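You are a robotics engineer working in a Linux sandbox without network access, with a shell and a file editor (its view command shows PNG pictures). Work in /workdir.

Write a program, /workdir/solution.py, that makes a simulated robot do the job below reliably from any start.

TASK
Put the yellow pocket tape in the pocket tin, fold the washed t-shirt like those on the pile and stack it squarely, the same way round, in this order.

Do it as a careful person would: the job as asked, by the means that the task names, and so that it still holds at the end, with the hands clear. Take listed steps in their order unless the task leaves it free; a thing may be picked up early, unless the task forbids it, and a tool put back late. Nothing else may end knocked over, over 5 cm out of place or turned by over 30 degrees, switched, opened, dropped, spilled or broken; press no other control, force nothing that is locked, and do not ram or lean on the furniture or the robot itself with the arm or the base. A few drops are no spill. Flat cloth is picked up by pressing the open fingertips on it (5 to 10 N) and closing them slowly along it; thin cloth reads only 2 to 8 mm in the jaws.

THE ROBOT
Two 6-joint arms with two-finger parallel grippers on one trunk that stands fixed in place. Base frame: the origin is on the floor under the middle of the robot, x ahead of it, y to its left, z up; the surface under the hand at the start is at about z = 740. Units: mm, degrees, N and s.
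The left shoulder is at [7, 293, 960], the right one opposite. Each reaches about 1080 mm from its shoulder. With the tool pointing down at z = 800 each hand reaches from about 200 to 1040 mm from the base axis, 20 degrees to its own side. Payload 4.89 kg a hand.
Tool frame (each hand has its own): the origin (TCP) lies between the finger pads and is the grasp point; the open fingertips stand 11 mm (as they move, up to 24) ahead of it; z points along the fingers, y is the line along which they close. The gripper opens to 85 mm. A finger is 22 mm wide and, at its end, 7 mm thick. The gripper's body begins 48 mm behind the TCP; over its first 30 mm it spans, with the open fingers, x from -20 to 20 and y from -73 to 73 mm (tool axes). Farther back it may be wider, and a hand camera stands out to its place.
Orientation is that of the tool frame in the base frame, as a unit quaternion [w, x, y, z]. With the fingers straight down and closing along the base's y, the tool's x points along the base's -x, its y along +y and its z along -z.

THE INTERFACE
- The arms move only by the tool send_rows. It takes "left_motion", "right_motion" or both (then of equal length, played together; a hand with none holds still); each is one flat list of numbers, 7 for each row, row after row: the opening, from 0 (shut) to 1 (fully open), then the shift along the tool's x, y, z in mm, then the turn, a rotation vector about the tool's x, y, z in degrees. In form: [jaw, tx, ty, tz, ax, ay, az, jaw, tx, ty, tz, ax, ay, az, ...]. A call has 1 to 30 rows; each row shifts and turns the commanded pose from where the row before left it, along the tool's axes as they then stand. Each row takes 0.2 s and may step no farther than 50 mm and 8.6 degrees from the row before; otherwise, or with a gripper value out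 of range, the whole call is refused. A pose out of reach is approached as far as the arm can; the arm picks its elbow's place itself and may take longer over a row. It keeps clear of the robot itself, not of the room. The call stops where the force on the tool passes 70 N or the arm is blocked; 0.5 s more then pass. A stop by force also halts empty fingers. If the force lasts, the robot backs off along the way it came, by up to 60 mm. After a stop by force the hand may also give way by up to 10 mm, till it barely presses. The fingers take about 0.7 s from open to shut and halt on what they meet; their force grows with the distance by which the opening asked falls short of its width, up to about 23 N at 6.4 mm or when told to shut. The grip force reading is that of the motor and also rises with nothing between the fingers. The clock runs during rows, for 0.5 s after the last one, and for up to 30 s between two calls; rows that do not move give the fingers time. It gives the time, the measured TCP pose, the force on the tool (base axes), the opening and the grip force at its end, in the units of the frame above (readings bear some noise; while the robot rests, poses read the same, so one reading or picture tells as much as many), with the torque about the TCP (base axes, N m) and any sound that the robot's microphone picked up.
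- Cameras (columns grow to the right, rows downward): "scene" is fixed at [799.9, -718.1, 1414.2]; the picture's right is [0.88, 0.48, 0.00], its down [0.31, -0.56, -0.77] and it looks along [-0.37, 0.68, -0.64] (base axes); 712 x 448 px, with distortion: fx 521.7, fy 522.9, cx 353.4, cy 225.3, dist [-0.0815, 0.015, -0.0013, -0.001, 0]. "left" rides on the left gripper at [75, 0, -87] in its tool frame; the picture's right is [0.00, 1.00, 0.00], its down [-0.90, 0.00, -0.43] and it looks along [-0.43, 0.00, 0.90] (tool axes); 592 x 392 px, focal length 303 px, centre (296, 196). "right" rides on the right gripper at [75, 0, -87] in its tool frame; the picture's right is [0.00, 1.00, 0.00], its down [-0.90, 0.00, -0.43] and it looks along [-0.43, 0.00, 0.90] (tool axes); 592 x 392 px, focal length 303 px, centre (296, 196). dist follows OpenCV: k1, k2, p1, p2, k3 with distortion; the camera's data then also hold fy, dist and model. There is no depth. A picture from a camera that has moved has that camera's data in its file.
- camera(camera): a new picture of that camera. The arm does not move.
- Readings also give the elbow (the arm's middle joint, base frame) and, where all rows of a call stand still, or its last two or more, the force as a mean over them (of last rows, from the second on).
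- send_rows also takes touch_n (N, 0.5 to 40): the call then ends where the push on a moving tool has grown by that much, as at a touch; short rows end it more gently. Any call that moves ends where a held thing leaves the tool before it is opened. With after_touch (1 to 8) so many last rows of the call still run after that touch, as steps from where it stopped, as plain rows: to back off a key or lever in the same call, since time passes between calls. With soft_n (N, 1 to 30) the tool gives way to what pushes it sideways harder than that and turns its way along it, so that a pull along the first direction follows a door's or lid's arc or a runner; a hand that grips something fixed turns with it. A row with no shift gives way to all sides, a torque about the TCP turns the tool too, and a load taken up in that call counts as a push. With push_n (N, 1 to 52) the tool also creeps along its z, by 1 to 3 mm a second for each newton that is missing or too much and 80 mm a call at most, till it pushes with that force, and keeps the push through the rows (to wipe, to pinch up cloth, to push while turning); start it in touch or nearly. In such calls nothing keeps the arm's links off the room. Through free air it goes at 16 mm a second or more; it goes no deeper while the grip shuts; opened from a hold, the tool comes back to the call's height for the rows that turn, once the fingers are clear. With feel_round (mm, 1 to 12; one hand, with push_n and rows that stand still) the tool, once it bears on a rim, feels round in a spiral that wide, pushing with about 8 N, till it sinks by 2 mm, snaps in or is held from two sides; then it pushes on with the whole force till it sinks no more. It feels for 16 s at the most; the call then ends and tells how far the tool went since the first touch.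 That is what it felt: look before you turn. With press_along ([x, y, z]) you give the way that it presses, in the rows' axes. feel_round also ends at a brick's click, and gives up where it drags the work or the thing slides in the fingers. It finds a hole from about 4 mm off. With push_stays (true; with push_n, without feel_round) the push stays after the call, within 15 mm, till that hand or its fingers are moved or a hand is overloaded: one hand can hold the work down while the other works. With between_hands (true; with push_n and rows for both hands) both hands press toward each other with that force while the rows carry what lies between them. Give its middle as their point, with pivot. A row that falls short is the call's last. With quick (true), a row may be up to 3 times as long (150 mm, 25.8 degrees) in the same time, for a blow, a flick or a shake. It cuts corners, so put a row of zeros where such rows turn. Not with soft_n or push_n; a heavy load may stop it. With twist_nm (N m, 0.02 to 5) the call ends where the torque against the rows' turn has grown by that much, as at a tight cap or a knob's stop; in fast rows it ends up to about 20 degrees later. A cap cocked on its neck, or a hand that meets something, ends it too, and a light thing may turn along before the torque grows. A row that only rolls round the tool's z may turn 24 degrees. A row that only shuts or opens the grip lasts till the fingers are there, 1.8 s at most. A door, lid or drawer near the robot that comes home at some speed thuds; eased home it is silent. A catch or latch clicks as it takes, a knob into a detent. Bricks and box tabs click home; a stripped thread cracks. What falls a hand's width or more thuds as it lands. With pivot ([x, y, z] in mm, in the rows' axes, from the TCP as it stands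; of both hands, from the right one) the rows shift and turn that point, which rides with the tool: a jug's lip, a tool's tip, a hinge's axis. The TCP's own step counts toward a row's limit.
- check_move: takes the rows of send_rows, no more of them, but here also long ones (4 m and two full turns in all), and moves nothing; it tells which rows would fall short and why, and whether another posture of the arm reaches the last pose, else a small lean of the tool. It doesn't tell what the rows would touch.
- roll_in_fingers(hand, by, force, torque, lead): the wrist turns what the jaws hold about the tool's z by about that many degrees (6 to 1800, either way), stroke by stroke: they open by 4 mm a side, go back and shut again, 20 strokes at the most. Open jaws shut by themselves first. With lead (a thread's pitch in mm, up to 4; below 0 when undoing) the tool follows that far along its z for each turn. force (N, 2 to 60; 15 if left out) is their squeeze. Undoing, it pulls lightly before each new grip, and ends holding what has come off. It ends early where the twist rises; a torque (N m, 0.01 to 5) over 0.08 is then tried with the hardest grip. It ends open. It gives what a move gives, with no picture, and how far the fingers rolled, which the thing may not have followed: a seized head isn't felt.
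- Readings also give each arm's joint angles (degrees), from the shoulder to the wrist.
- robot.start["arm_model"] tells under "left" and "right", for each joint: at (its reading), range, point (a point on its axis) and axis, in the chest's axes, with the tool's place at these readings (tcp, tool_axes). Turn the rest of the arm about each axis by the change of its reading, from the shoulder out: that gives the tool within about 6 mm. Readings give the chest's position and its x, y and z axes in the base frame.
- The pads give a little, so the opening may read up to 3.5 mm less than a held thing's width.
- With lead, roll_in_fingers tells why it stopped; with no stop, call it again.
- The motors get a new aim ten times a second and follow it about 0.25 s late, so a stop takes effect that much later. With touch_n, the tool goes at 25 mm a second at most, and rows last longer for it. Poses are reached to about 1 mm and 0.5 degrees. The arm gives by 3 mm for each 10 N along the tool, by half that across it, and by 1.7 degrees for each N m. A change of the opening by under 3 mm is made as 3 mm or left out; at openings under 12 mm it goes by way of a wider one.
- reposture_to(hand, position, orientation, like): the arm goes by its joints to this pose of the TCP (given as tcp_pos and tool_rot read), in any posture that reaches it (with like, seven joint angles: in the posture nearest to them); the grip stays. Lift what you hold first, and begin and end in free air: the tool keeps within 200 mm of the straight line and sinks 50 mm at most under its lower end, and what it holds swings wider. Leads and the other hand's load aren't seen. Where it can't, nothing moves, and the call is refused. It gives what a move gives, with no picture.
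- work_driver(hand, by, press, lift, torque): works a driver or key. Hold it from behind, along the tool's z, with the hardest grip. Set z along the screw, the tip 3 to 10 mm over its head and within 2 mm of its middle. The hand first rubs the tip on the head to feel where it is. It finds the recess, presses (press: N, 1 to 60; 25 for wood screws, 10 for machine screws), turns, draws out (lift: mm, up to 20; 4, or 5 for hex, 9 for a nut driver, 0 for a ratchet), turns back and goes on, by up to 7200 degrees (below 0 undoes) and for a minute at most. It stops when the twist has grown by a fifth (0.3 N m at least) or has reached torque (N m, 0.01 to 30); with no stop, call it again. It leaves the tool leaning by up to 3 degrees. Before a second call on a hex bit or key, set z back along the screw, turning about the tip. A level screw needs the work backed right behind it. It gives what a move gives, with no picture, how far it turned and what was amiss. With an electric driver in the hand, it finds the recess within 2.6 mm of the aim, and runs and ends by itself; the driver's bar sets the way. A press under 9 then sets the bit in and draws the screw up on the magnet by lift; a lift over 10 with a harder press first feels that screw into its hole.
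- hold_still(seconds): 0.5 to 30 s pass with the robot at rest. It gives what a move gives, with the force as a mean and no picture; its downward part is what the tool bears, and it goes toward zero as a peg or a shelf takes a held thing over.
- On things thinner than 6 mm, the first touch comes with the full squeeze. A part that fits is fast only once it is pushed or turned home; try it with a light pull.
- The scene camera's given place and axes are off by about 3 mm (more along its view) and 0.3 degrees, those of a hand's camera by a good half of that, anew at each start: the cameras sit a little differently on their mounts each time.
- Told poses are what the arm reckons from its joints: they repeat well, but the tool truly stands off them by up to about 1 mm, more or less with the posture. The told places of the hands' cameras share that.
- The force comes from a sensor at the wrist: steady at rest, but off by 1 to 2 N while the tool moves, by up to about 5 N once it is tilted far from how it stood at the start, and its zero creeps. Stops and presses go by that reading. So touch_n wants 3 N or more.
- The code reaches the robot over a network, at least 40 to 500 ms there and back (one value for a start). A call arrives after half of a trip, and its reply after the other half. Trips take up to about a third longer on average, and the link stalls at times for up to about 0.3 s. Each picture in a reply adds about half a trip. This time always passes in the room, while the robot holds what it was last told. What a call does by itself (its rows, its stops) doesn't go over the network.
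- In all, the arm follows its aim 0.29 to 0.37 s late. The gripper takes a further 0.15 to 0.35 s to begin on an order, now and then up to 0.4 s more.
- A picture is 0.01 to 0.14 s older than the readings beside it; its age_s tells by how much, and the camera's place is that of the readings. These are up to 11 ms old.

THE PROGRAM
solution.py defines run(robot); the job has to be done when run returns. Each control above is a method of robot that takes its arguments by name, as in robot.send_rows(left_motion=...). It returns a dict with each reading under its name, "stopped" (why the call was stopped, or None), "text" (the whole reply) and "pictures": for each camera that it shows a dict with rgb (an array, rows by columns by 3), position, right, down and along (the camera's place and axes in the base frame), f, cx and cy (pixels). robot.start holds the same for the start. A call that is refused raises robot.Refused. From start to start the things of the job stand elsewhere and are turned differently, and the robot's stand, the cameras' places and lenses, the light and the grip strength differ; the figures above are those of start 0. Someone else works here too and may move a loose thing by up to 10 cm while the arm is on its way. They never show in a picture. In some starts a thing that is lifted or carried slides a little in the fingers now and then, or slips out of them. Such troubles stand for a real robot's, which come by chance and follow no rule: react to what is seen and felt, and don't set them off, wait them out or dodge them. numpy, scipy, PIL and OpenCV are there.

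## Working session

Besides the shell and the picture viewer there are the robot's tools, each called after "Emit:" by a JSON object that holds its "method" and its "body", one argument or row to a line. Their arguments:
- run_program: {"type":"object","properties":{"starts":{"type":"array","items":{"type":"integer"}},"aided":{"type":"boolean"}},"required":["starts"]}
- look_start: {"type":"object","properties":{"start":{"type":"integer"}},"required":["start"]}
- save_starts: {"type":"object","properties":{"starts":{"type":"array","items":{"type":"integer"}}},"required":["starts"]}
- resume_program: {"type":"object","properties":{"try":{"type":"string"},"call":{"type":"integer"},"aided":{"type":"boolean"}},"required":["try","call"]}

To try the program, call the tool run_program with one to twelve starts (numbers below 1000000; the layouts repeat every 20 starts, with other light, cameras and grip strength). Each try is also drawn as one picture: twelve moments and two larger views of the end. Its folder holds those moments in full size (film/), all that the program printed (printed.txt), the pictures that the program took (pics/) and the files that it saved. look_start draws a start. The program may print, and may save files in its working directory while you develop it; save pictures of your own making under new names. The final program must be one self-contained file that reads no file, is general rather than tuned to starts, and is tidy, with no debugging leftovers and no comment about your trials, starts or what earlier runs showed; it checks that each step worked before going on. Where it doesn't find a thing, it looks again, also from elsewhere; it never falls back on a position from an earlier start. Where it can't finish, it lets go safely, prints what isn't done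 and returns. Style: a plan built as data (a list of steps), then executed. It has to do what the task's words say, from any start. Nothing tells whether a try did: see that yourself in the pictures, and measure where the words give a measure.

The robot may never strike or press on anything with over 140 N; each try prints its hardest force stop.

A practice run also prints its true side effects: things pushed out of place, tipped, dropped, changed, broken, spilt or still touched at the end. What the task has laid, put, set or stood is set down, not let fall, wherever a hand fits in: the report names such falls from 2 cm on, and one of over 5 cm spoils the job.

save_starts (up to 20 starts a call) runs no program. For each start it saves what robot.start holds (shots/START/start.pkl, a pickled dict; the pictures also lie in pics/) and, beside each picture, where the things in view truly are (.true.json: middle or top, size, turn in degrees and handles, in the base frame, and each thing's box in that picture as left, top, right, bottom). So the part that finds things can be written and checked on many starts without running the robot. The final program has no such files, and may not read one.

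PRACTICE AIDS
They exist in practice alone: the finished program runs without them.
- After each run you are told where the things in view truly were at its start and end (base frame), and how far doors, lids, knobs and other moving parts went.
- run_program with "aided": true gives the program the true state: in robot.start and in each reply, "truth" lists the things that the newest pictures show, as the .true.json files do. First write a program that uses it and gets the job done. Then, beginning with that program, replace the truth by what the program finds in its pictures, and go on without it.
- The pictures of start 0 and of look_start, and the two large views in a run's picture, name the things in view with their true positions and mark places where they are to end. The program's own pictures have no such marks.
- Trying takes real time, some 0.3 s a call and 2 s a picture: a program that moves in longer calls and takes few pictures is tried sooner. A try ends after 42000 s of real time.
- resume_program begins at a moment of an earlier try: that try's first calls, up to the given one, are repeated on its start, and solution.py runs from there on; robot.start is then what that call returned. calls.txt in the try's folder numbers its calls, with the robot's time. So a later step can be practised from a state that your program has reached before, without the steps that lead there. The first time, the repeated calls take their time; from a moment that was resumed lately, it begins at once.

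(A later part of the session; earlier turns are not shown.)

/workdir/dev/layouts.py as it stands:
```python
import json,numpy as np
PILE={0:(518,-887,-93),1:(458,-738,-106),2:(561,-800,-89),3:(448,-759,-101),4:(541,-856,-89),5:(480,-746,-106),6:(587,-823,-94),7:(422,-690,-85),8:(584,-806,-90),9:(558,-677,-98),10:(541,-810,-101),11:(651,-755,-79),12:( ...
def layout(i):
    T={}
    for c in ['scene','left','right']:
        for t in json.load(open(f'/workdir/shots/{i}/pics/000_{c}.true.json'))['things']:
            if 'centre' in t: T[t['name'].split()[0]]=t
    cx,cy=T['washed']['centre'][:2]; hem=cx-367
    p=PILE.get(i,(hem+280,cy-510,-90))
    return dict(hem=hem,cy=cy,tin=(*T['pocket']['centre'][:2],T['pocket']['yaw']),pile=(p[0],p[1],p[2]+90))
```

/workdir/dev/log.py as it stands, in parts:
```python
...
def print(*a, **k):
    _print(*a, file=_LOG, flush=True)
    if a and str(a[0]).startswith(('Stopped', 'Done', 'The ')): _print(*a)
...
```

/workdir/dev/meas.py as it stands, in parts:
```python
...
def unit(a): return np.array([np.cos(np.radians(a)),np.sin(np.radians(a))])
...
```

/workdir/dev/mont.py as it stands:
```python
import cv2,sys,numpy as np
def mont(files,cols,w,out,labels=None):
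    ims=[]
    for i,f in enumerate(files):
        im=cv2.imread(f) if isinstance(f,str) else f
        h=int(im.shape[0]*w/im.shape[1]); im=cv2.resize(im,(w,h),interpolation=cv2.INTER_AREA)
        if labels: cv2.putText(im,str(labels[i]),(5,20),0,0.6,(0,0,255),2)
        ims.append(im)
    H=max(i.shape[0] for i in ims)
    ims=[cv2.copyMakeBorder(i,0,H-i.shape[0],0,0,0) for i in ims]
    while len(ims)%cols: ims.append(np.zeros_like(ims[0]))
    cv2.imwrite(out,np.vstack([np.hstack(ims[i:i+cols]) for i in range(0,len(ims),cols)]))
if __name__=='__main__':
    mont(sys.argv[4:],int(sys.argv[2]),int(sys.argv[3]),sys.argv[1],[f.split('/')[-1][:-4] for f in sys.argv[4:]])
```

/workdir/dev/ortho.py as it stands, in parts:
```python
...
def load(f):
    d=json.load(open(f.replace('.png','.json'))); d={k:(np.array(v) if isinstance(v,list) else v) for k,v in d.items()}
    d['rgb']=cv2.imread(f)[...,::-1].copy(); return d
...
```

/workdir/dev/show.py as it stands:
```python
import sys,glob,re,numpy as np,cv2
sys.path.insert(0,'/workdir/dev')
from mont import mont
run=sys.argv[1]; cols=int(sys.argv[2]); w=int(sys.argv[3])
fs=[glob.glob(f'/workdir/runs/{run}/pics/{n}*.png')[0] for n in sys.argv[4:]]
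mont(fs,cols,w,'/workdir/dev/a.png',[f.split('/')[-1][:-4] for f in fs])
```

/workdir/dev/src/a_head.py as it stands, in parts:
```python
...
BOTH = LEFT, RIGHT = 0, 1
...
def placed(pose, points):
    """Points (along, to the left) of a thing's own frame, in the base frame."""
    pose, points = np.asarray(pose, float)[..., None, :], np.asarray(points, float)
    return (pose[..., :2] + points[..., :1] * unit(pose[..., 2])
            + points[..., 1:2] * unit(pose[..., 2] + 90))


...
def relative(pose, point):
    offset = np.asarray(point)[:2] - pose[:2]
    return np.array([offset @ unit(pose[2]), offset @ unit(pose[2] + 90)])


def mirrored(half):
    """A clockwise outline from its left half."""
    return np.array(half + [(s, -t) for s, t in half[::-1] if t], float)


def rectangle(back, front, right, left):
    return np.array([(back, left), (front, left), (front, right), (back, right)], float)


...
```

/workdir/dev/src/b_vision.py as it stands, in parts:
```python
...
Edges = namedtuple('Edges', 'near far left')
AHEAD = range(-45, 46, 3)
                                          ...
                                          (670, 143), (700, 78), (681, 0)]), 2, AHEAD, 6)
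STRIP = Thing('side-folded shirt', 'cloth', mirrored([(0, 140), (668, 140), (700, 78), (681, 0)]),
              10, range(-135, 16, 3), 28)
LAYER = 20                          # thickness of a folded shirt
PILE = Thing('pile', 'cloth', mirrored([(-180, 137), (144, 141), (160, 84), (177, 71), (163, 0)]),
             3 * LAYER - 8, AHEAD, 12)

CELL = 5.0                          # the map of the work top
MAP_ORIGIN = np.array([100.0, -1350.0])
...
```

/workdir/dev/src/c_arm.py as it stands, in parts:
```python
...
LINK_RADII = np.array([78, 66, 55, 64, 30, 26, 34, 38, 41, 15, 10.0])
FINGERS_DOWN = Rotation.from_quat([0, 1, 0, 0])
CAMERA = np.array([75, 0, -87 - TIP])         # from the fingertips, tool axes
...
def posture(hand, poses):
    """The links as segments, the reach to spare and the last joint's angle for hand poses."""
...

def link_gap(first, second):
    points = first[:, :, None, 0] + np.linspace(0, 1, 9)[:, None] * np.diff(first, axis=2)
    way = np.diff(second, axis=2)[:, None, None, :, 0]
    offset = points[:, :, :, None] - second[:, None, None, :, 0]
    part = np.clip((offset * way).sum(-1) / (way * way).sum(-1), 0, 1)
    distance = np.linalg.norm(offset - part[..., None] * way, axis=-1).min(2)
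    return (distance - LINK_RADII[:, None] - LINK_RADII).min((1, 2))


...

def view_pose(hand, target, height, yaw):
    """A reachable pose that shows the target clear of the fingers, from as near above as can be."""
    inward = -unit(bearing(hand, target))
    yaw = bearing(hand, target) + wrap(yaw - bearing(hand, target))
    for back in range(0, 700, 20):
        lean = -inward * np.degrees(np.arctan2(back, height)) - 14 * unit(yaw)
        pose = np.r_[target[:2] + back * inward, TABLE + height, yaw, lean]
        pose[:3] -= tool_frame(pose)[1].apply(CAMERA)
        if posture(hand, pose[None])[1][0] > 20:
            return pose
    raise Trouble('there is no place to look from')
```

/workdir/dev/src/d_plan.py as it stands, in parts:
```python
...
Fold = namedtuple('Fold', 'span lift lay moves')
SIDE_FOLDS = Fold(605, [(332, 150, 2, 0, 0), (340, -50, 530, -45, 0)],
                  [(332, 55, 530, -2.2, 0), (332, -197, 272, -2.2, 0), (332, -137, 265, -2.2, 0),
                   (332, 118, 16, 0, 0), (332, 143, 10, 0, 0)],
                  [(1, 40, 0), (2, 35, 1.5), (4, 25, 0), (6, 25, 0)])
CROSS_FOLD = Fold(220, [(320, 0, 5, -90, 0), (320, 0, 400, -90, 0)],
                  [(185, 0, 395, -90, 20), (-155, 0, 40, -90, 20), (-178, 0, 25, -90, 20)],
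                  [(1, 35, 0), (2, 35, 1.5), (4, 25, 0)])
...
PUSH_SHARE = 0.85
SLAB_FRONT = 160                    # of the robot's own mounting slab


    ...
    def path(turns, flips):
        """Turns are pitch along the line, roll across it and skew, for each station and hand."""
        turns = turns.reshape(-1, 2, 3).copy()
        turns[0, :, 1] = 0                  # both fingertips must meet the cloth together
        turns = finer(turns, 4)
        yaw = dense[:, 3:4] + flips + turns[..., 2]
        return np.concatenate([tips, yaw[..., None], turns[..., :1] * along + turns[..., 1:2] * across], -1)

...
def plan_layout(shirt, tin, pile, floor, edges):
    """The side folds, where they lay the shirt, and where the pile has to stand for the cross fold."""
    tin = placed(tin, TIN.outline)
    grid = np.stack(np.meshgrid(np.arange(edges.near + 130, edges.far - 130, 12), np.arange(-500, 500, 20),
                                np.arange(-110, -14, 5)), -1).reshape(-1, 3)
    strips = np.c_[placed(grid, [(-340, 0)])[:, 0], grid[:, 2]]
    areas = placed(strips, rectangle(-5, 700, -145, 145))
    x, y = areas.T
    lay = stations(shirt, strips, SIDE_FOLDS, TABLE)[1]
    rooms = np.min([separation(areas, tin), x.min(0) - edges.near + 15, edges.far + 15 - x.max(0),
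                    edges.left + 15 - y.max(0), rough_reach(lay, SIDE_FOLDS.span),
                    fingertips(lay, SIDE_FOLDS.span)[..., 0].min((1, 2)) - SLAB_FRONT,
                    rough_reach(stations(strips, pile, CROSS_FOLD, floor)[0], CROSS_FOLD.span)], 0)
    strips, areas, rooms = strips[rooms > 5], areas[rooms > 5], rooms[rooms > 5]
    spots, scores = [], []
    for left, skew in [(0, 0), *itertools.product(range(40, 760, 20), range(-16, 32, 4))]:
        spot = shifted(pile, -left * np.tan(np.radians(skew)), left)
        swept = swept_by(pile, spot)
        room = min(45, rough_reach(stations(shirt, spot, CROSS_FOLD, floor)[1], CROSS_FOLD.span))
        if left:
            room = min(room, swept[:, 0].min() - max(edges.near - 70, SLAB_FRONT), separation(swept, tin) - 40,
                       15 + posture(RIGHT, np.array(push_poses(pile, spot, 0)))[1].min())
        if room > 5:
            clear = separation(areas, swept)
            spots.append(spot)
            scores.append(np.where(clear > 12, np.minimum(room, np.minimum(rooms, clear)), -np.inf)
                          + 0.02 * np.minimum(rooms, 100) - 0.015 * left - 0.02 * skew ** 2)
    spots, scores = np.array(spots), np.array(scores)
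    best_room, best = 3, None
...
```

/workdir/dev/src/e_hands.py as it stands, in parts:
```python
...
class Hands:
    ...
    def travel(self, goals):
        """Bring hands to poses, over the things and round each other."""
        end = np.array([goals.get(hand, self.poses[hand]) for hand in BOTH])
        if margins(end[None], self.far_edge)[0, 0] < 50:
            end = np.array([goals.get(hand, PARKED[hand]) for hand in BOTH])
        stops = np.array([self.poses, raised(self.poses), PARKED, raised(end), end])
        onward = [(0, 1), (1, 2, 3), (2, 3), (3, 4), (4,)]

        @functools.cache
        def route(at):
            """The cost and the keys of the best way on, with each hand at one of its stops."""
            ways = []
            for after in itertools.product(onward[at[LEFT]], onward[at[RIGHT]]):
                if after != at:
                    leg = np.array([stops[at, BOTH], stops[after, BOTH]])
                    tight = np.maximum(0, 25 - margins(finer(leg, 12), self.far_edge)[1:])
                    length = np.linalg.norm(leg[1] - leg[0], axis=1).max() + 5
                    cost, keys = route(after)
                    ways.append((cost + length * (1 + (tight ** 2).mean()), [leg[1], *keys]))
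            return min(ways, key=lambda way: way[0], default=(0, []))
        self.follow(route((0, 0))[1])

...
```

View /workdir/dev/a.png

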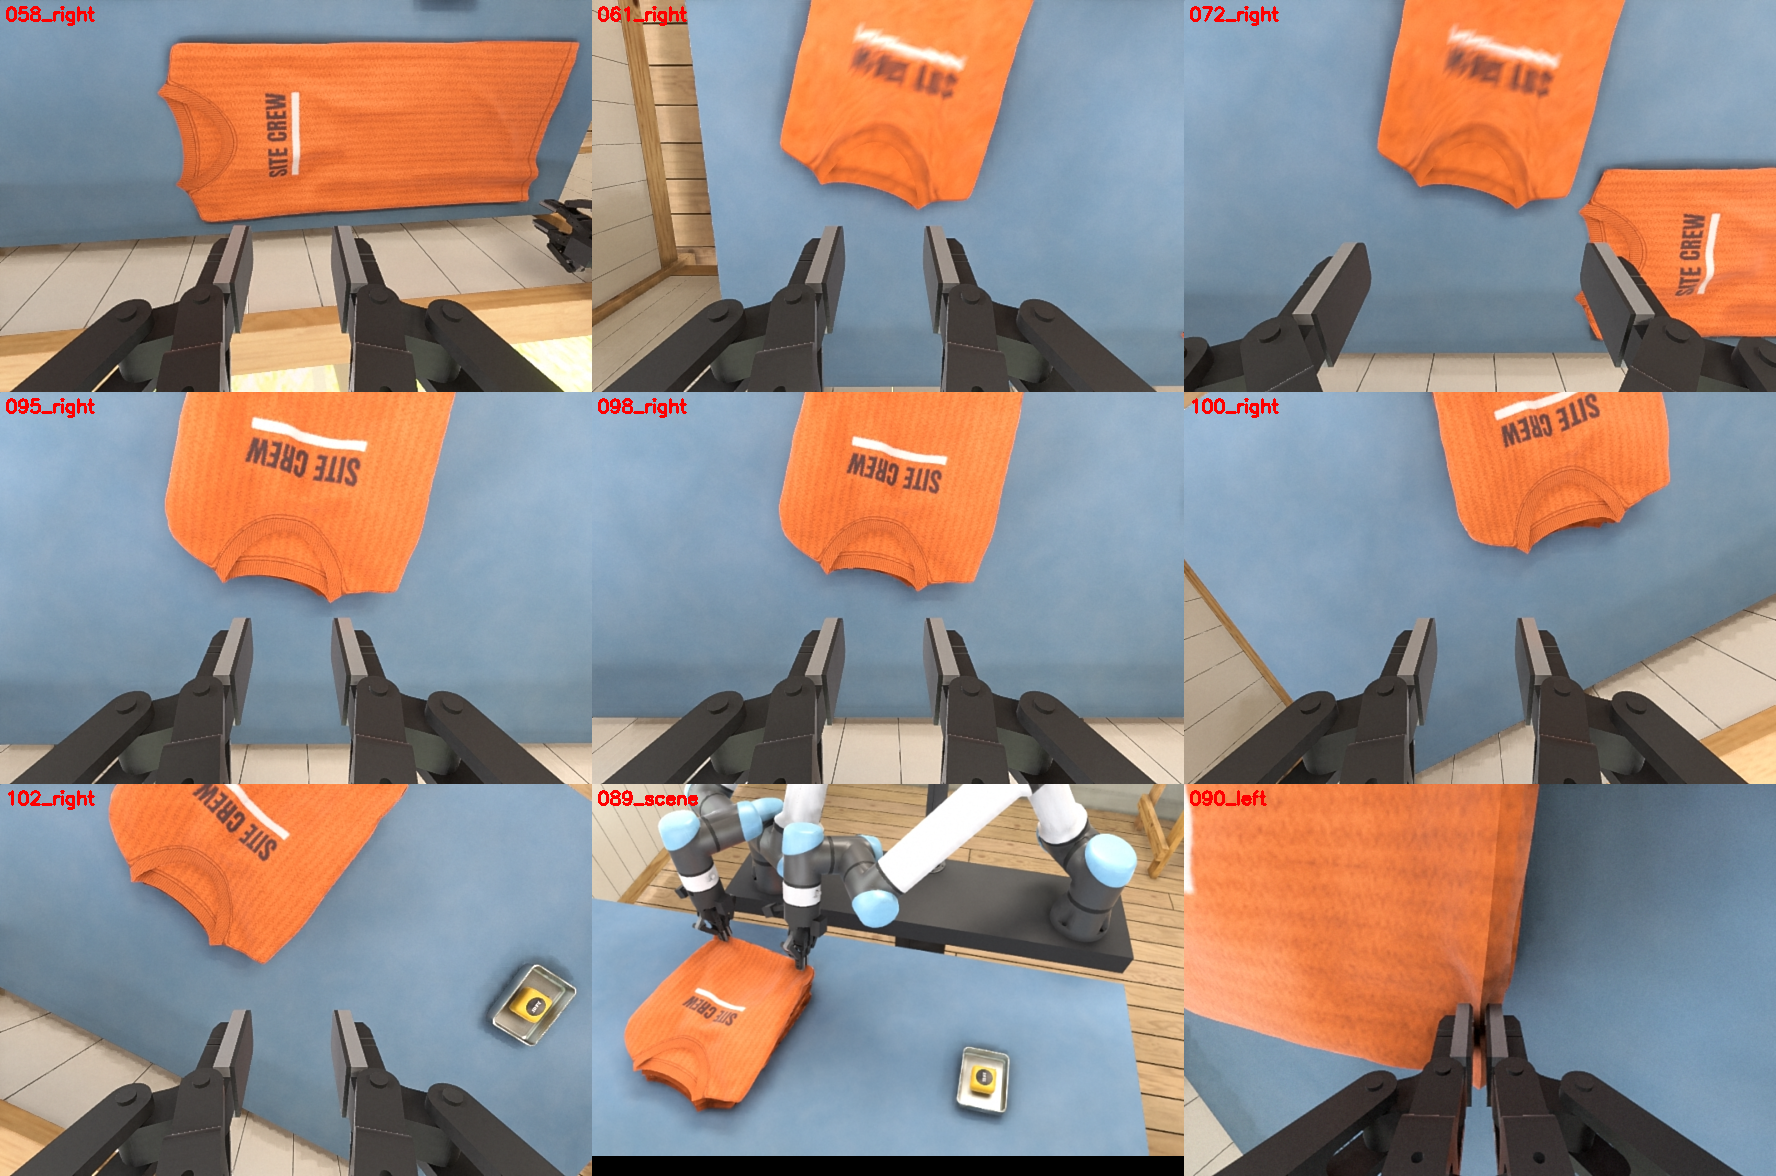

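View /workdir/runs/010_start1/film.png

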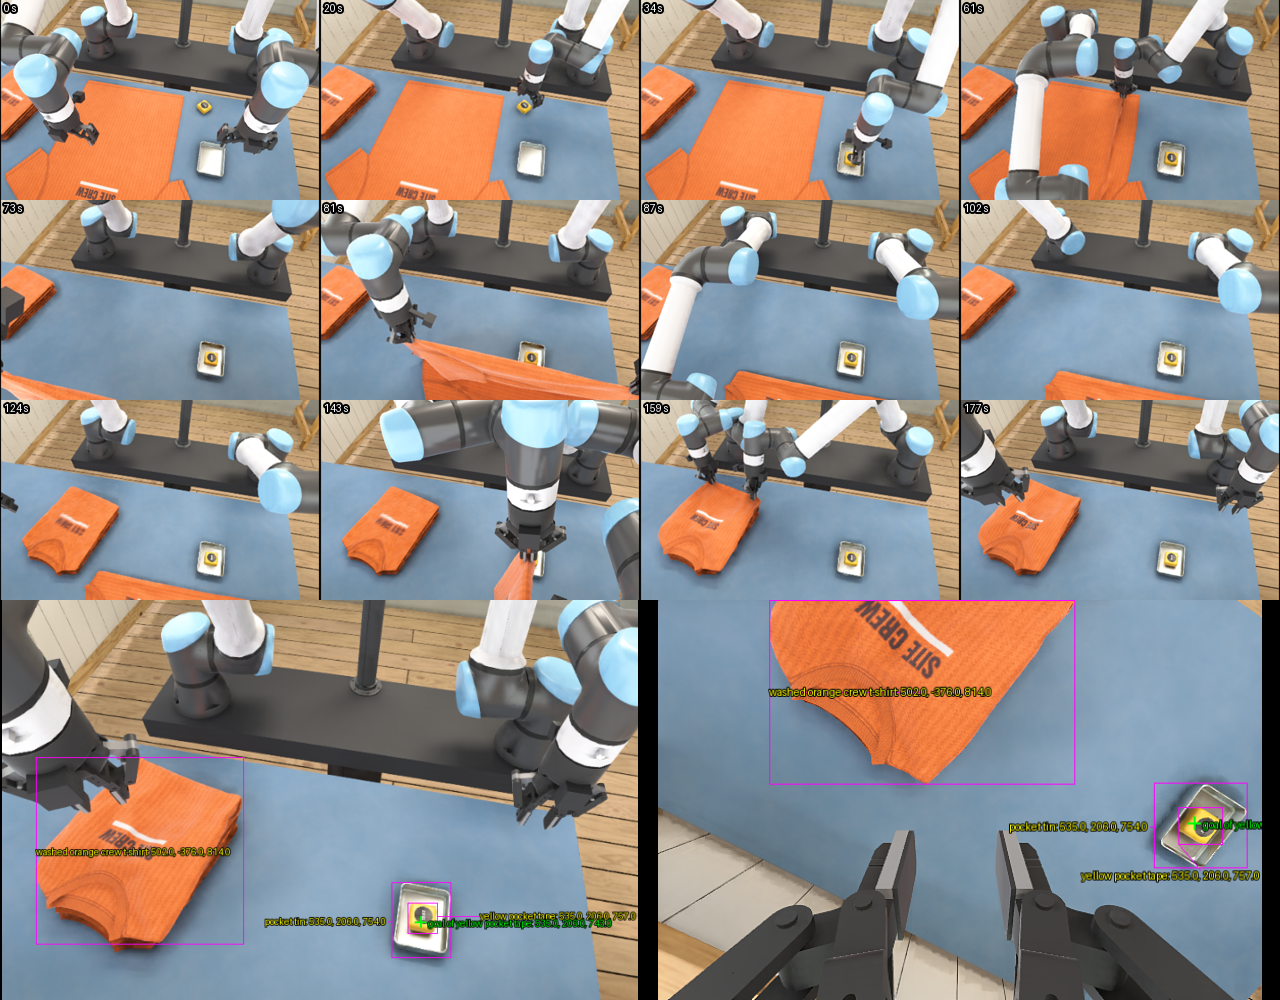

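```bash
cd /workdir/dev; cat > t3.py <<'EOF'
import pickle
exec(''.join(open(f'/workdir/dev/src/{f}.py').read() for f in ('a_head','b_vision','c_arm','d_plan')))
np.set_printoptions(linewidth=200,suppress=True,precision=0)
B,F,BB=pickle.load(open('bound.pkl','rb'))
def gaps(first,second,r1,r2):
    points = first[:, :, None, 0] + np.linspace(0, 1, 41)[:, None] * np.diff(first, axis=2)
    way = np.diff(second, axis=2)[:, None, None, :, 0]
    offset = points[:, :, :, None] - second[:, None, None, :, 0]
    part = np.clip((offset * way).sum(-1) / (way * way).sum(-1), 0, 1)
    distance = np.linalg.norm(offset - part[..., None] * way, axis=-1).min(2)
    return (distance - r1[:, None] - r2)
for P,h in BB:
    L=posture(h,P[h][None])[0]
    pts=(L[0,5:,None,0]+np.linspace(0,1,9)[:,None]*np.diff(L[0,5:],axis=1))
    d=np.linalg.norm(np.maximum(0,np.stack([pts[...,0]-160,pts[...,2]-797,np.abs(pts[...,1])-555],-1)),axis=-1).min(1)-LINK_RADII[5:]
    G=gaps(L[:,5:],L[:,:3],LINK_RADII[5:],LINK_RADII[:3])[0]
    print(h,P[h],'slab',d.argmin()+5,round(d.min()),'self',np.array(np.unravel_index(G.argmin(),G.shape))+[5,0],round(G.min()))
EOF
python t3.py
```

```text
0 [ 205. -186.  758.  -41.   -1.  -10.] slab 8 -5 self [6 2] 256
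1 [ 158. -129.  798.  -13.   -9.  -14.] slab 9 -6 self [6 2] 139
0 [ 117. -158.  802.  -34.  -21.   -1.] slab 9 -2 self [6 2] 258
1 [ 363. -489.  829.   82.   20.   10.] slab 8 123 self [6 2] 24
1 [ 270. -483.  903. -107.    7.   28.] slab 8 133 self [8 1] 7
0 [ 187. -120.  744.  -30.  -18.    3.] slab 8 -11 self [6 2] 255
0 [ 196. -126.  774.  -40.  -14.   -0.] slab 8 12 self [6 2] 252
1 [ 216. -542.  866.   85.   -1.   -7.] slab 9 81 self [10  1] 8
0 [ 197. -106.  755.    2.   22.   -2.] slab 8 -20 self [6 2] 224
1 [ 181. -610.  845.  -92.  -17.  -15.] slab 9 65 self [6 2] 20
1 [ 272. -471.  850.   79.    9.    8.] slab 8 87 self [10  1] 0
1 [ 260. -457.  838.   77.    4.   18.] slab 8 75 self [10  1] 4
1 [ 243. -435.  849.   77.   -3.   -1.] slab 8 86 self [8 1] 9
0 [191. -99. 750.   0.  16.   2.] slab 8 -22 self [6 2] 228
0 [191.   7. 751.  -2.  14.   7.] slab 8 -24 self [6 2] 173
1 [ 276. -439.  833.   72.    1.   -1.] slab 8 85 self [6 2] 28
1 [ 154. -597.  833.   87.  -27.  -12.] slab 9 44 self [6 2] 23
1 [ 160. -624.  847.  -86.  -25.  -18.] slab 9 73 self [6 2] 18
1 [ 239. -506.  828.   79.    4.   11.] slab 8 58 self [10  1] 1
0 [191.  36. 746.  -2.   9.   6.] slab 8 -20 self [6 2] 148
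1 [ 267. -505.  837. -101.    8.   11.] slab 8 74 self [10  1] -3
1 [ 164. -577.  844.   87.  -25.  -14.] slab 9 44 self [6 2] 24
1 [ 231. -555.  837.   88.   -3.   -4.] slab 8 70 self [6 2] 28
1 [ 287. -520.  837. -105.    8.    1.] slab 8 85 self [6 2] 29
1 [ 243. -566.  837.   84.   -8.  -14.] slab 8 77 self [6 2] 23
1 [ 249. -583.  842.   84.   -3.  -12.] slab 8 80 self [6 2] 23
1 [ 271. -494.  831.   78.   11.   11.] slab 8 68 self [10  1] 0
1 [ 265. -446.  834.   73.   -2.   -5.] slab 8 82 self [6 2] 27
1 [ 275. -520.  829.   82.    5.    1.] slab 8 75 self [6 2] 25
1 [ 246. -390.  829.   76.   -5.   -2.] slab 8 71 self [8 1] 25
1 [ 270. -419.  837.   77.    0.   -2.] slab 8 85 self [6 2] 29
0 [ 173. -192.  758.   -2.  -17.   -2.] slab 8 -2 self [6 2] 270
0 [191.   6. 747.  -9.  11.  -5.] slab 8 -21 self [6 2] 136
0 [191.   6. 749.  -1.  15.  -5.] slab 8 -23 self [6 2] 131
1 [ 274. -492.  833.   78.    5.    4.] slab 8 79 self [6 2] 31
1 [ 286. -469.  833.   77.   15.   23.] slab 8 72 self [10  1] 1
1 [ 254. -498.  835.   77.   11.   25.] slab 8 60 self [10  1] 6
1 [ 236. -531.  840.   79.    6.   10.] slab 8 65 self [10  1] 5
1 [ 268. -501.  837.   77.   10.    9.] slab 8 73 self [10  1] 4
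1 [ 243. -533.  839.   81.   12.   15.] slab 8 60 self [10  1] 2
0 [ 191. -105.  756.   -2.   22.   -7.] slab 8 -25 self [6 2] 212
1 [ 197. -601.  841.   87.  -10.  -10.] slab 9 64 self [6 2] 26
0 [197. -82. 743.  -0.  16. -10.] slab 8 -21 self [6 2] 188
1 [ 285. -496.  833.   79.    5.    2.] slab 8 85 self [6 2] 30
1 [ 307. -416.  846.   73.    7.   -4.] slab 8 106 self [6 2] 25
1 [ 293. -508.  841.   83.    7.   -1.] slab 8 92 self [6 2] 29
0 [ 167. -181.  747.    3.  -23.    6.] slab 8 -8 self [6 2] 273
1 [ 283. -559.  837.   91.    1.  -12.] slab 8 90 self [6 2] 23
0 [ 167. -216.  747.   -2.  -23.   -3.] slab 8 -8 self [6 2] 274
1 [ 292. -490.  836.   78.   21.   24.] slab 8 70 self [10  1] -5
1 [ 261. -511.  831.   85.   -1.   -3.] slab 8 76 self [6 2] 28
1 [ 261. -475.  834.   80.    6.   16.] slab 8 70 self [10  1] 4
1 [ 289. -507.  838.   81.   19.   17.] slab 8 71 self [10  1] -3
1 [ 232. -507.  838.   80.    3.   15.] slab 8 66 self [10  1] 6
1 [ 300. -495.  826. -101.   12.   11.] slab 8 81 self [10  1] 19
1 [ 261. -504.  832.   74.   14.   23.] slab 8 58 self [10  1] 3
1 [ 259. -484.  833. -105.    7.   27.] slab 8 65 self [10  1] -1
0 [191. -75. 747.  -5.  14.   1.] slab 8 -25 self [6 2] 211
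1 [ 202. -515.  850.   75.   -7.   -2.] slab 9 61 self [10  1] 7
1 [ 313. -490.  833.   77.   20.   17.] slab 8 84 self [10  1] 16
1 [ 248. -491.  843.   82.    3.    2.] slab 8 77 self [10  1] 4
1 [ 255. -481.  839.   77.    4.    7.] slab 8 75 self [10  1] 6
1 [ 294. -499.  826.   77.    6.    3.] slab 8 85 self [6 2] 27
1 [ 176. -521.  826.   89.  -22.   -6.] slab 9 27 self [8 0] 20
1 [ 261. -513.  832.   72.    5.    4.] slab 8 71 self [10  1] 27
1 [ 287. -490.  830.   78.    6.    5.] slab 8 82 self [6 2] 30
1 [ 270. -490.  840.   78.   11.   18.] slab 8 74 self [10  1] 6
1 [ 245. -525.  830.   81.    8.   12.] slab 8 56 self [10  1] 2
1 [ 261. -496.  833. -106.    6.   11.] slab 8 70 self [10  1] -4
0 [ 173. -194.  765.    2.  -18.   -3.] slab 8 1 self [6 2] 269
1 [ 287. -488.  829.   77.    7.    6.] slab 8 81 self [6 2] 30
0 [ 167. -144.  784.  -22.  -23.   -0.] slab 9 -4 self [6 2] 260
0 [ 207. -218.  744.  -48.   -1.   -3.] slab 8 -19 self [6 2] 274
0 [ 170. -428.  760.  -14.  -36.   -2.] slab 9 0 self [6 2] 272
0 [ 209. -194.  758.  -58.  -12.  -10.] slab 8 4 self [6 2] 262
```

```bash
cd /workdir/dev; python show.py 010_start1 3 640 079 080 081 083 084 085 089 090 091
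```

```text
(no output)
```

View /workdir/dev/a.png

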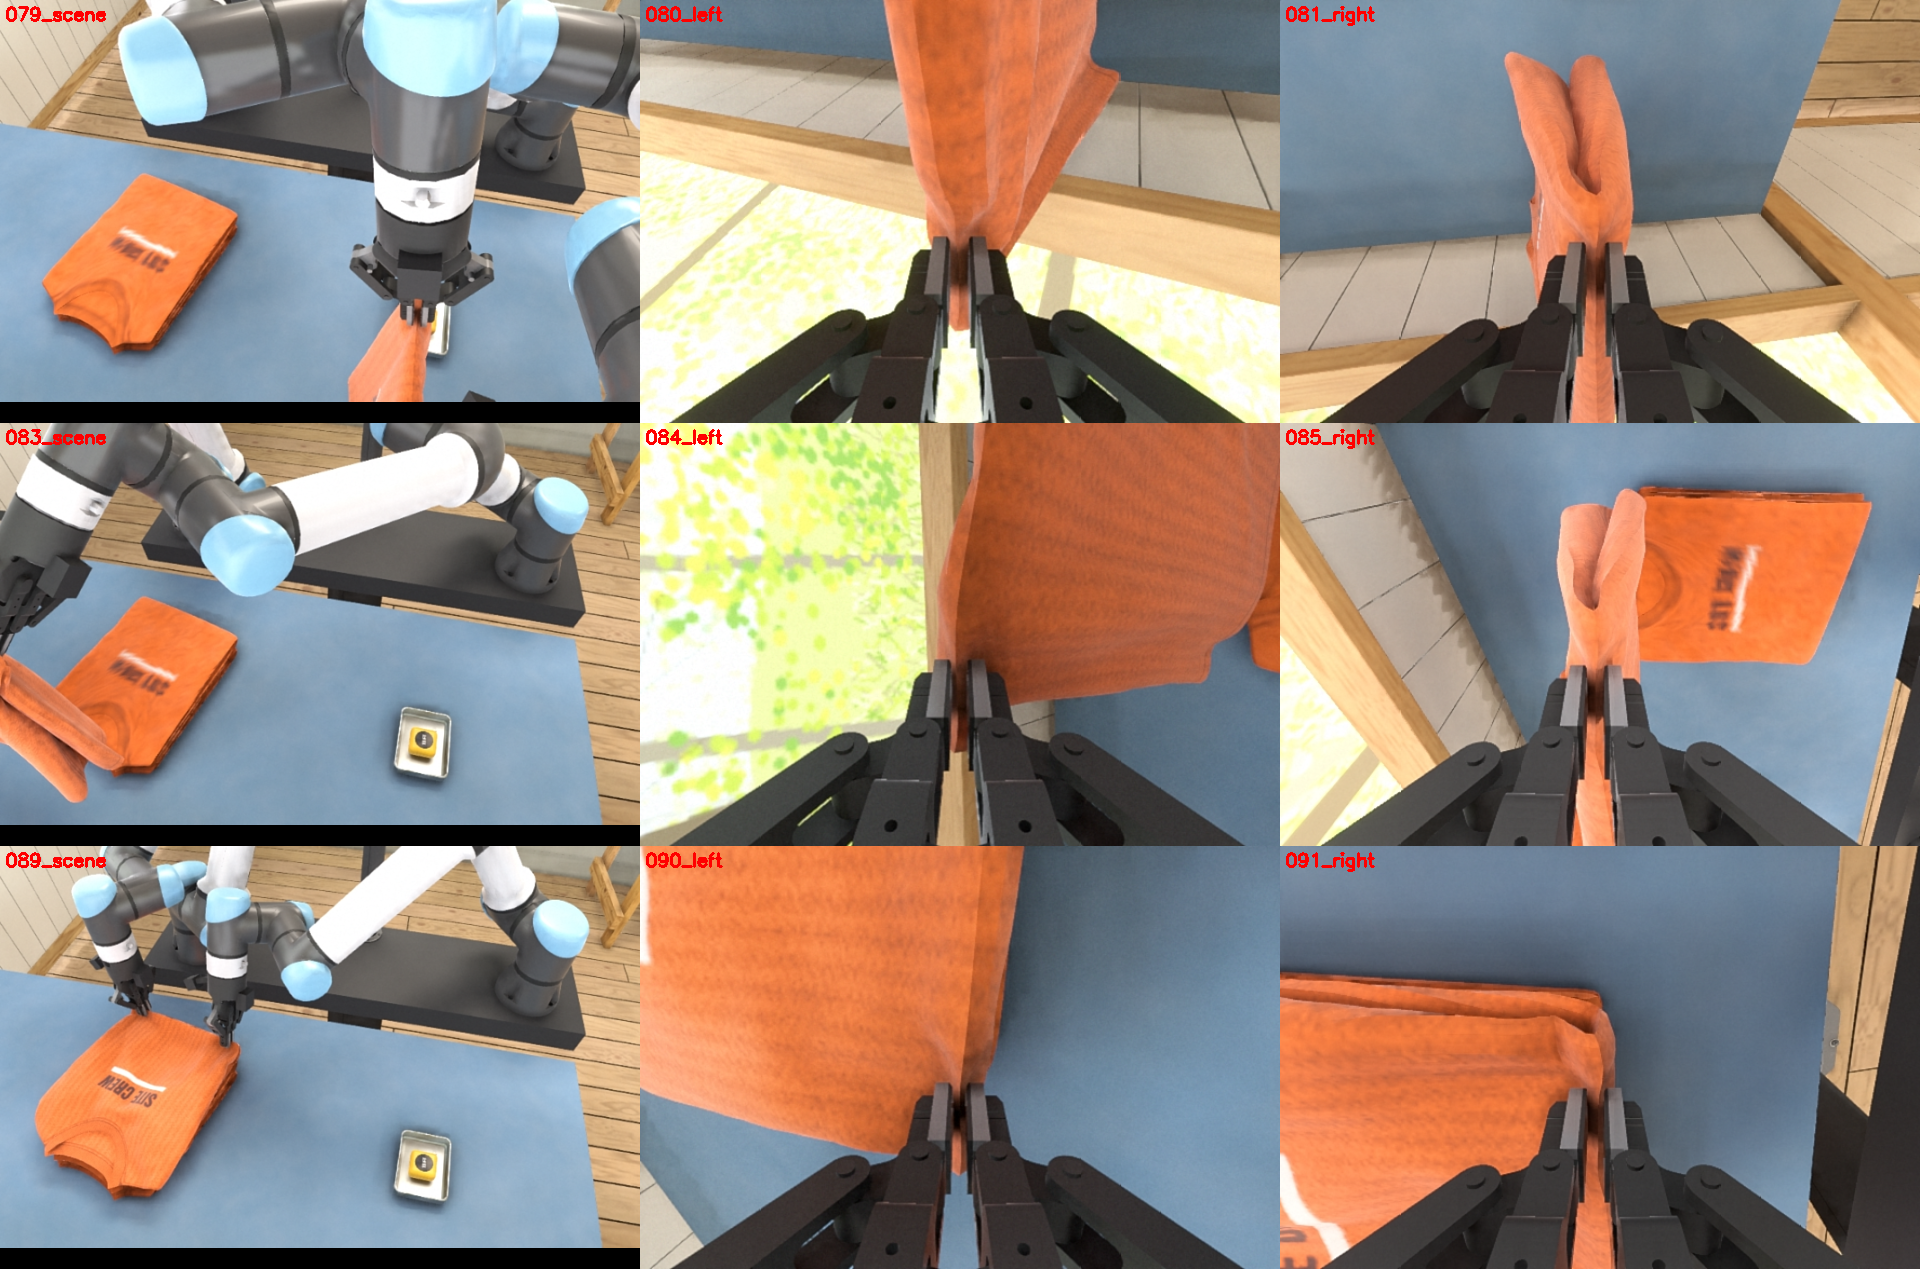

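```bash
cd /workdir/dev; python - <<'EOF'
import re
def sub(f,a,b):
    s=open(f).read(); assert s.count(a)==1,(f,a,s.count(a)); open(f,'w').write(s.replace(a,b))
c='src/c_arm.py'
s=open(c).read(); i=s.index('def link_gap'); j=s.index('def view_pose')
s=s[:i]+'''def link_points(links):
    return links[:, :, None, 0] + np.linspace(0, 1, 9)[:, None] * np.diff(links, axis=2)


def link_gap(first, second):
    """The least room between the outer links of one arm and the inner links of another."""
    way = np.diff(second, axis=2)[:, None, None, :, 0]
    offset = link_points(first)[:, :, :, None] - second[:, None, None, :, 0]
    part = np.clip((offset * way).sum(-1) / (way * way).sum(-1), 0, 1)
    distance = np.linalg.norm(offset - part[..., None] * way, axis=-1).min(2)
    return (distance - LINK_RADII[-first.shape[1]:, None] - LINK_RADII[:second.shape[1]]).min((1, 2))


def slab_gap(links):
    outside = np.linalg.norm(np.maximum(0, np.abs(link_points(links)) - SLAB), axis=-1)
    return (outside.min(2) - LINK_RADII[-links.shape[1]:]).min(1)


def margins(path, far_edge):
    """Room (mm) at poses of both hands: between the arms, then for each in reach, at the wrist's
    end, to the wall, to its own shoulder and to the slab."""
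    arms = [posture(hand, path[:, hand]) for hand in BOTH]
    rooms = [link_gap(arms[LEFT][0], arms[RIGHT][0]) - 15]
    for links, spare, twist in arms:
        rooms += [spare, 3 * (172 - np.abs(twist)),
                  far_edge + 75 - (links[..., 0] + LINK_RADII[:, None]).max((1, 2)),
                  link_gap(links[:, 6:], links[:, :3]) - 22, slab_gap(links[:, 8:]) + 5]
    return np.stack(rooms, 1)


'''+s[j:]
open(c,'w').write(s)
sub(c,"FINGERS_DOWN =","SLAB = np.array([160, 555, 797])              # the arms' mounting: its front, sides and top\nFINGERS_DOWN =")
sub(c,"- 14 * unit(yaw)","- 12 * unit(yaw)")
d='src/d_plan.py'
sub(d,'''SIDE_FOLDS = Fold(605, [(332, 150, 2, 0, 0), (340, -50, 530, -45, 0)],
                  [(332, 55, 530, -2.2, 0), (332, -197, 272, -2.2, 0), (332, -137, 265, -2.2, 0),
                   (332, 118, 16, 0, 0), (332, 143, 10, 0, 0)],''','''SIDE_FOLDS = Fold(605, [(332, 133, 2, 0, 0), (340, -50, 513, -45, 0)],
                  [(332, 78, 513, -2.2, 0), (332, -189, 240, -2.2, 0), (332, -129, 233, -2.2, 0),
                   (332, 94, 16, 0, 0), (332, 119, 10, 0, 0)],''')
sub(d,"CROSS_FOLD = Fold(220,","CROSS_FOLD = Fold(200,")
sub(d,"SLAB_FRONT = 160                    # of the robot's own mounting slab\n","")
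sub(d,"- SLAB_FRONT,\n","- SLAB[0] - 40,\n")
sub(d,"max(edges.near - 70, SLAB_FRONT)","max(edges.near - 70, SLAB[0])")
sub(d,"rectangle(-5, 700, -145, 145)","rectangle(-5, 700, -135, 135)")
sub('src/b_vision.py',"mirrored([(0, 140), (668, 140), (700, 78), (681, 0)])","mirrored([(0, 133), (672, 133), (700, 78), (681, 0)])")
sub('src/b_vision.py',"             3 * LAYER - 8, AHEAD, 12)\n","             3 * LAYER - 8, AHEAD, 12)\nSTACK = PILE._replace(name='stack', height=3 * LAYER + 5, slack=28)\n")
sub('src/e_hands.py',"[0, 0] < 50","[0, 0] < 35")
EOF
cat > test_plan.py <<'EOF'
import sys,pickle,time
exec(''.join(open(f'/workdir/dev/src/{f}.py').read() for f in ('a_head','b_vision','c_arm','d_plan')))
from layouts import layout
np.set_printoptions(linewidth=200,suppress=True)
_pf=plan_fold; N=[0]
def plan_fold(*a):
    N[0]+=1; return _pf(*a)
for k in map(int,sys.argv[1:]):
    L=layout(k); t0=time.time(); N[0]=0
    shirt=np.array([L['hem'],L['cy'],0.]); pile=np.array(L['pile'],float); far=L['hem']+757
    try: sides,strip,spot=plan_layout(shirt,np.array(L['tin'],float),pile,800,Edges(L['hem']-30,far,L['cy']+735))
    except Trouble as e: print(k,e,N); continue
    t=time.time()-t0; n=N[0]
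    cross,m=plan_fold(strip,spot,CROSS_FOLD,800,far); r=relative(pile,spot)
    print(k,'strip',np.round(placed(strip,[(340,0)])[0]),strip[2],'left %.0f skew %.0f'%(r[1],np.degrees(np.arctan2(-r[0],r[1]))),'spot',np.round(spot),'t %.0f n %d'%(t,n))
    for P in (sides,cross):
        M=margins(P,far); i,j=np.unravel_index(M.argmin(),M.shape)
        print('    min %.0f (row %d col %d) gap %.0f'%(M.min(),i,j,M[:,0].min()),'yaw',np.round(P[0,:,3]),np.round(P[-1,:,3]),'lean',[tuple(int(v) for v in r) for r in np.round(np.linalg.norm(P[::4,:,4:],axis=-1))],flush=True)
EOF
export OMP_NUM_THREADS=1 OPENBLAS_NUM_THREADS=1; (timeout 560 python test_plan.py 0 1 2 3 4 5 6 7 8 9 > o0.txt 2>&1 &  timeout 560 python test_plan.py 10 11 12 13 14 15 16 17 18 19 > o1.txt 2>&1; wait); cat o0.txt o1.txt
```

```text
0 strip [830.  40.] -90.0 left 520 skew 12 spot [ 435. -362.   -3.] t 75 n 20
    min 16 (row 5 col 1) gap 18 yaw [-0.  0.] [-90. -90.] lean [(23, 11), (25, 24), (31, 29), (11, 8), (11, 5), (22, 11), (23, 11)]
    min 23 (row 13 col 0) gap 23 yaw [-179.    0.] [-92.  89.] lean [(10, 23), (33, 24), (30, 26), (27, 37), (33, 36)]
1 strip [806. 140.] -90.0 left 360 skew 8 spot [ 509. -378.  -16.] t 6 n 2
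    min 21 (row 5 col 6) gap 40 yaw [-0.  0.] [-90. -90.] lean [(0, 0), (10, 12), (25, 28), (11, 12), (4, 5), (0, 1), (0, 1)]
    min 19 (row 5 col 1) gap 25 yaw [ 0. -0.] [74. 74.] lean [(2, 7), (24, 22), (50, 16), (21, 10), (20, 8)]
2 strip [844.  80.] -85.0 left 420 skew 12 spot [ 464. -382.    1.] t 28 n 12
    min 21 (row 5 col 6) gap 27 yaw [ 0. -0.] [-85. -85.] lean [(23, 5), (5, 18), (27, 36), (4, 4), (4, 1), (20, 7), (20, 12)]
    min 22 (row 16 col 0) gap 22 yaw [-174.    4.] [-89.  91.] lean [(8, 16), (44, 43), (33, 2), (6, 17), (8, 24)]
3 strip [794. 120.] -90.0 left 360 skew 4 spot [ 492. -401.  -11.] t 14 n 4
    min 21 (row 5 col 6) gap 41 yaw [ 0. -0.] [-90. -90.] lean [(0, 0), (9, 11), (23, 25), (10, 11), (4, 4), (0, 0), (0, 0)]
    min 24 (row 15 col 0) gap 24 yaw [-0.  0.] [78. 79.] lean [(4, 6), (28, 15), (49, 12), (20, 10), (17, 6)]
4 strip [ 690. -140.] -25.0 left 380 skew 4 spot [ 508. -477.    1.] t 66 n 20
    min 14 (row 1 col 0) gap 14 yaw [-0. -0.] [-25. -25.] lean [(30, 30), (5, 37), (17, 49), (24, 37), (28, 31), (29, 26), (29, 29)]
    min 20 (row 14 col 0) gap 20 yaw [-115. -115.] [-88. -89.] lean [(5, 5), (6, 9), (54, 1), (3, 10), (9, 12)]
5 strip [794. 100.] -85.0 left 320 skew 20 spot [ 456. -406.  -16.] t 17 n 10
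    min 22 (row 5 col 6) gap 41 yaw [0. 0.] [-85. -85.] lean [(0, 0), (7, 12), (19, 29), (8, 13), (3, 5), (0, 1), (0, 2)]
    min 23 (row 1 col 0) gap 23 yaw [-174.    5.] [-106.   74.] lean [(3, 5), (24, 15), (47, 3), (21, 7), (18, 13)]
6 strip [820. 100.] -100.0 left 380 skew 16 spot [ 505. -436.   -4.] t 9 n 4
    min 21 (row 5 col 6) gap 27 yaw [-0.  0.] [-100. -100.] lean [(23, 5), (8, 18), (36, 21), (6, 3), (6, 1), (21, 4), (22, 4)]
    min 19 (row 5 col 1) gap 21 yaw [-10. -10.] [86. 86.] lean [(4, 15), (34, 28), (53, 11), (5, 5), (9, 13)]
7 strip [794. 120.] -90.0 left 400 skew -4 spot [ 415. -289.    5.] t 43 n 16
    min 21 (row 5 col 6) gap 41 yaw [ 0. -0.] [-90. -90.] lean [(0, 0), (9, 11), (23, 25), (10, 11), (4, 4), (0, 0), (0, 0)]
    min 22 (row 1 col 0) gap 22 yaw [-0. -0.] [94. 95.] lean [(4, 5), (23, 17), (13, 2), (21, 18), (19, 25)]
8 strip [846.   0.] -85.0 left 400 skew 16 spot [ 469. -406.    0.] t 48 n 20
    min 15 (row 1 col 0) gap 15 yaw [ 0. -0.] [-85. -85.] lean [(31, 30), (2, 36), (33, 46), (26, 34), (28, 31), (29, 29), (29, 29)]
    min 16 (row 16 col 0) gap 16 yaw [5. 5.] [88. 89.] lean [(17, 25), (40, 11), (38, 3), (6, 21), (9, 25)]
9 strip [810. 200.] -90.0 left 340 skew 4 spot [ 582. -337.   -8.] t 7 n 2
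    min 24 (row 0 col 6) gap 33 yaw [-0. -0.] [-90. -90.] lean [(19, 27), (5, 29), (26, 32), (4, 4), (4, 5), (18, 23), (18, 24)]
    min 25 (row 16 col 9) gap 25 yaw [ 0. -0.] [82. 82.] lean [(4, 6), (33, 26), (53, 12), (21, 18), (20, 13)]
10 strip [832. 120.] -90.0 left 400 skew 16 spot [ 505. -395.  -11.] t 7 n 2
    min 25 (row 0 col 5) gap 27 yaw [-0.  0.] [-90. -90.] lean [(23, 5), (16, 19), (31, 32), (14, 10), (14, 4), (23, 4), (23, 7)]
    min 21 (row 5 col 1) gap 25 yaw [-0.  0.] [80. 79.] lean [(4, 14), (31, 30), (49, 23), (18, 19), (11, 14)]
11 strip [ 752. -160.] -45.0 left 260 skew 16 spot [ 528. -514.   11.] t 50 n 20
    min 18 (row 0 col 6) gap 31 yaw [0. 0.] [-45. -45.] lean [(30, 34), (30, 40), (30, 53), (30, 41), (30, 35), (29, 30), (29, 29)]
    min 25 (row 16 col 0) gap 25 yaw [-135.   45.] [-79. 100.] lean [(0, 2), (23, 1), (58, 4), (6, 17), (10, 13)]
12 strip [808. -40.] -90.0 left 280 skew 8 spot [ 427. -528.    3.] t 52 n 20
    min 10 (row 1 col 0) gap 10 yaw [ 0. -0.] [-90. -90.] lean [(27, 18), (11, 26), (29, 26), (11, 9), (12, 8), (26, 17), (27, 18)]
    min 15 (row 16 col 0) gap 15 yaw [-180.    0.] [-88.  99.] lean [(14, 22), (38, 3), (54, 0), (21, 24), (28, 28)]
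13 strip [858. 140.] -95.0 left 180 skew -0 spot [ 520. -428.   -3.] t 6 n 2
    min 24 (row 5 col 6) gap 33 yaw [-0. -0.] [-95. -95.] lean [(19, 27), (5, 27), (38, 33), (5, 4), (3, 4), (18, 23), (20, 24)]
    min 18 (row 5 col 1) gap 20 yaw [-5. -5.] [87. 87.] lean [(9, 20), (38, 30), (51, 18), (14, 9), (10, 8)]
14 strip [ 690. -120.] -35.0 left 300 skew 0 spot [ 495. -488.    4.] t 6 n 2
    min 25 (row 24 col 6) gap 26 yaw [ 0. -0.] [-35. -35.] lean [(29, 22), (30, 29), (30, 44), (30, 30), (30, 24), (29, 22), (29, 23)]
    min 21 (row 12 col 0) gap 21 yaw [-125.   55.] [-85.  94.] lean [(0, 1), (7, 0), (51, 0), (2, 4), (10, 10)]
15 strip [868. 100.] -90.0 left 320 skew 0 spot [ 461. -331.    6.] t 27 n 10
    min 25 (row 24 col 6) gap 34 yaw [ 0. -0.] [-90. -90.] lean [(8, 14), (16, 18), (36, 39), (17, 21), (10, 15), (8, 15), (10, 17)]
    min 21 (row 1 col 0) gap 21 yaw [-175.   -0.] [-85.  95.] lean [(13, 24), (37, 31), (22, 1), (4, 14), (8, 22)]
16 strip [822. 160.] -90.0 left 320 skew 4 spot [ 544. -377.   -6.] t 11 n 4
    min 24 (row 8 col 6) gap 37 yaw [-0. -0.] [-90. -90.] lean [(19, 21), (4, 33), (28, 32), (3, 2), (2, 2), (17, 17), (17, 18)]
    min 22 (row 5 col 1) gap 25 yaw [0. 0.] [84. 84.] lean [(0, 9), (26, 25), (50, 18), (21, 18), (20, 16)]
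17 strip [ 690. -140.] -15.0 left 460 skew 28 spot [ 514. -421.  -13.] t 36 n 14
    min 7 (row 1 col 0) gap 7 yaw [-0.  0.] [-15. -15.] lean [(29, 30), (26, 39), (16, 56), (35, 16), (16, 6), (28, 27), (29, 29)]
    min 25 (row 12 col 9) gap 25 yaw [-105.   75.] [-103.   77.] lean [(4, 6), (23, 7), (57, 12), (21, 12), (18, 10)]
18 strip [846. 140.] -100.0 left 360 skew 8 spot [ 553. -416.    1.] t 15 n 6
    min 25 (row 24 col 1) gap 37 yaw [ 0. -0.] [-100. -100.] lean [(19, 21), (6, 29), (41, 26), (4, 3), (4, 4), (19, 19), (21, 18)]
    min 19 (row 1 col 0) gap 19 yaw [-10. -10.] [91. 91.] lean [(7, 18), (39, 31), (53, 2), (17, 23), (12, 17)]
19 strip [808.   0.] -95.0 left 300 skew 8 spot [ 459. -562.   21.] t 29 n 20
    min 22 (row 5 col 6) gap 27 yaw [-0. -0.] [-95. -95.] lean [(23, 5), (9, 18), (31, 20), (7, 4), (7, 2), (21, 4), (22, 4)]
    min 19 (row 1 col 0) gap 19 yaw [-182.   -5.] [-69. 111.] lean [(10, 20), (41, 11), (48, 3), (33, 19), (38, 28)]
```

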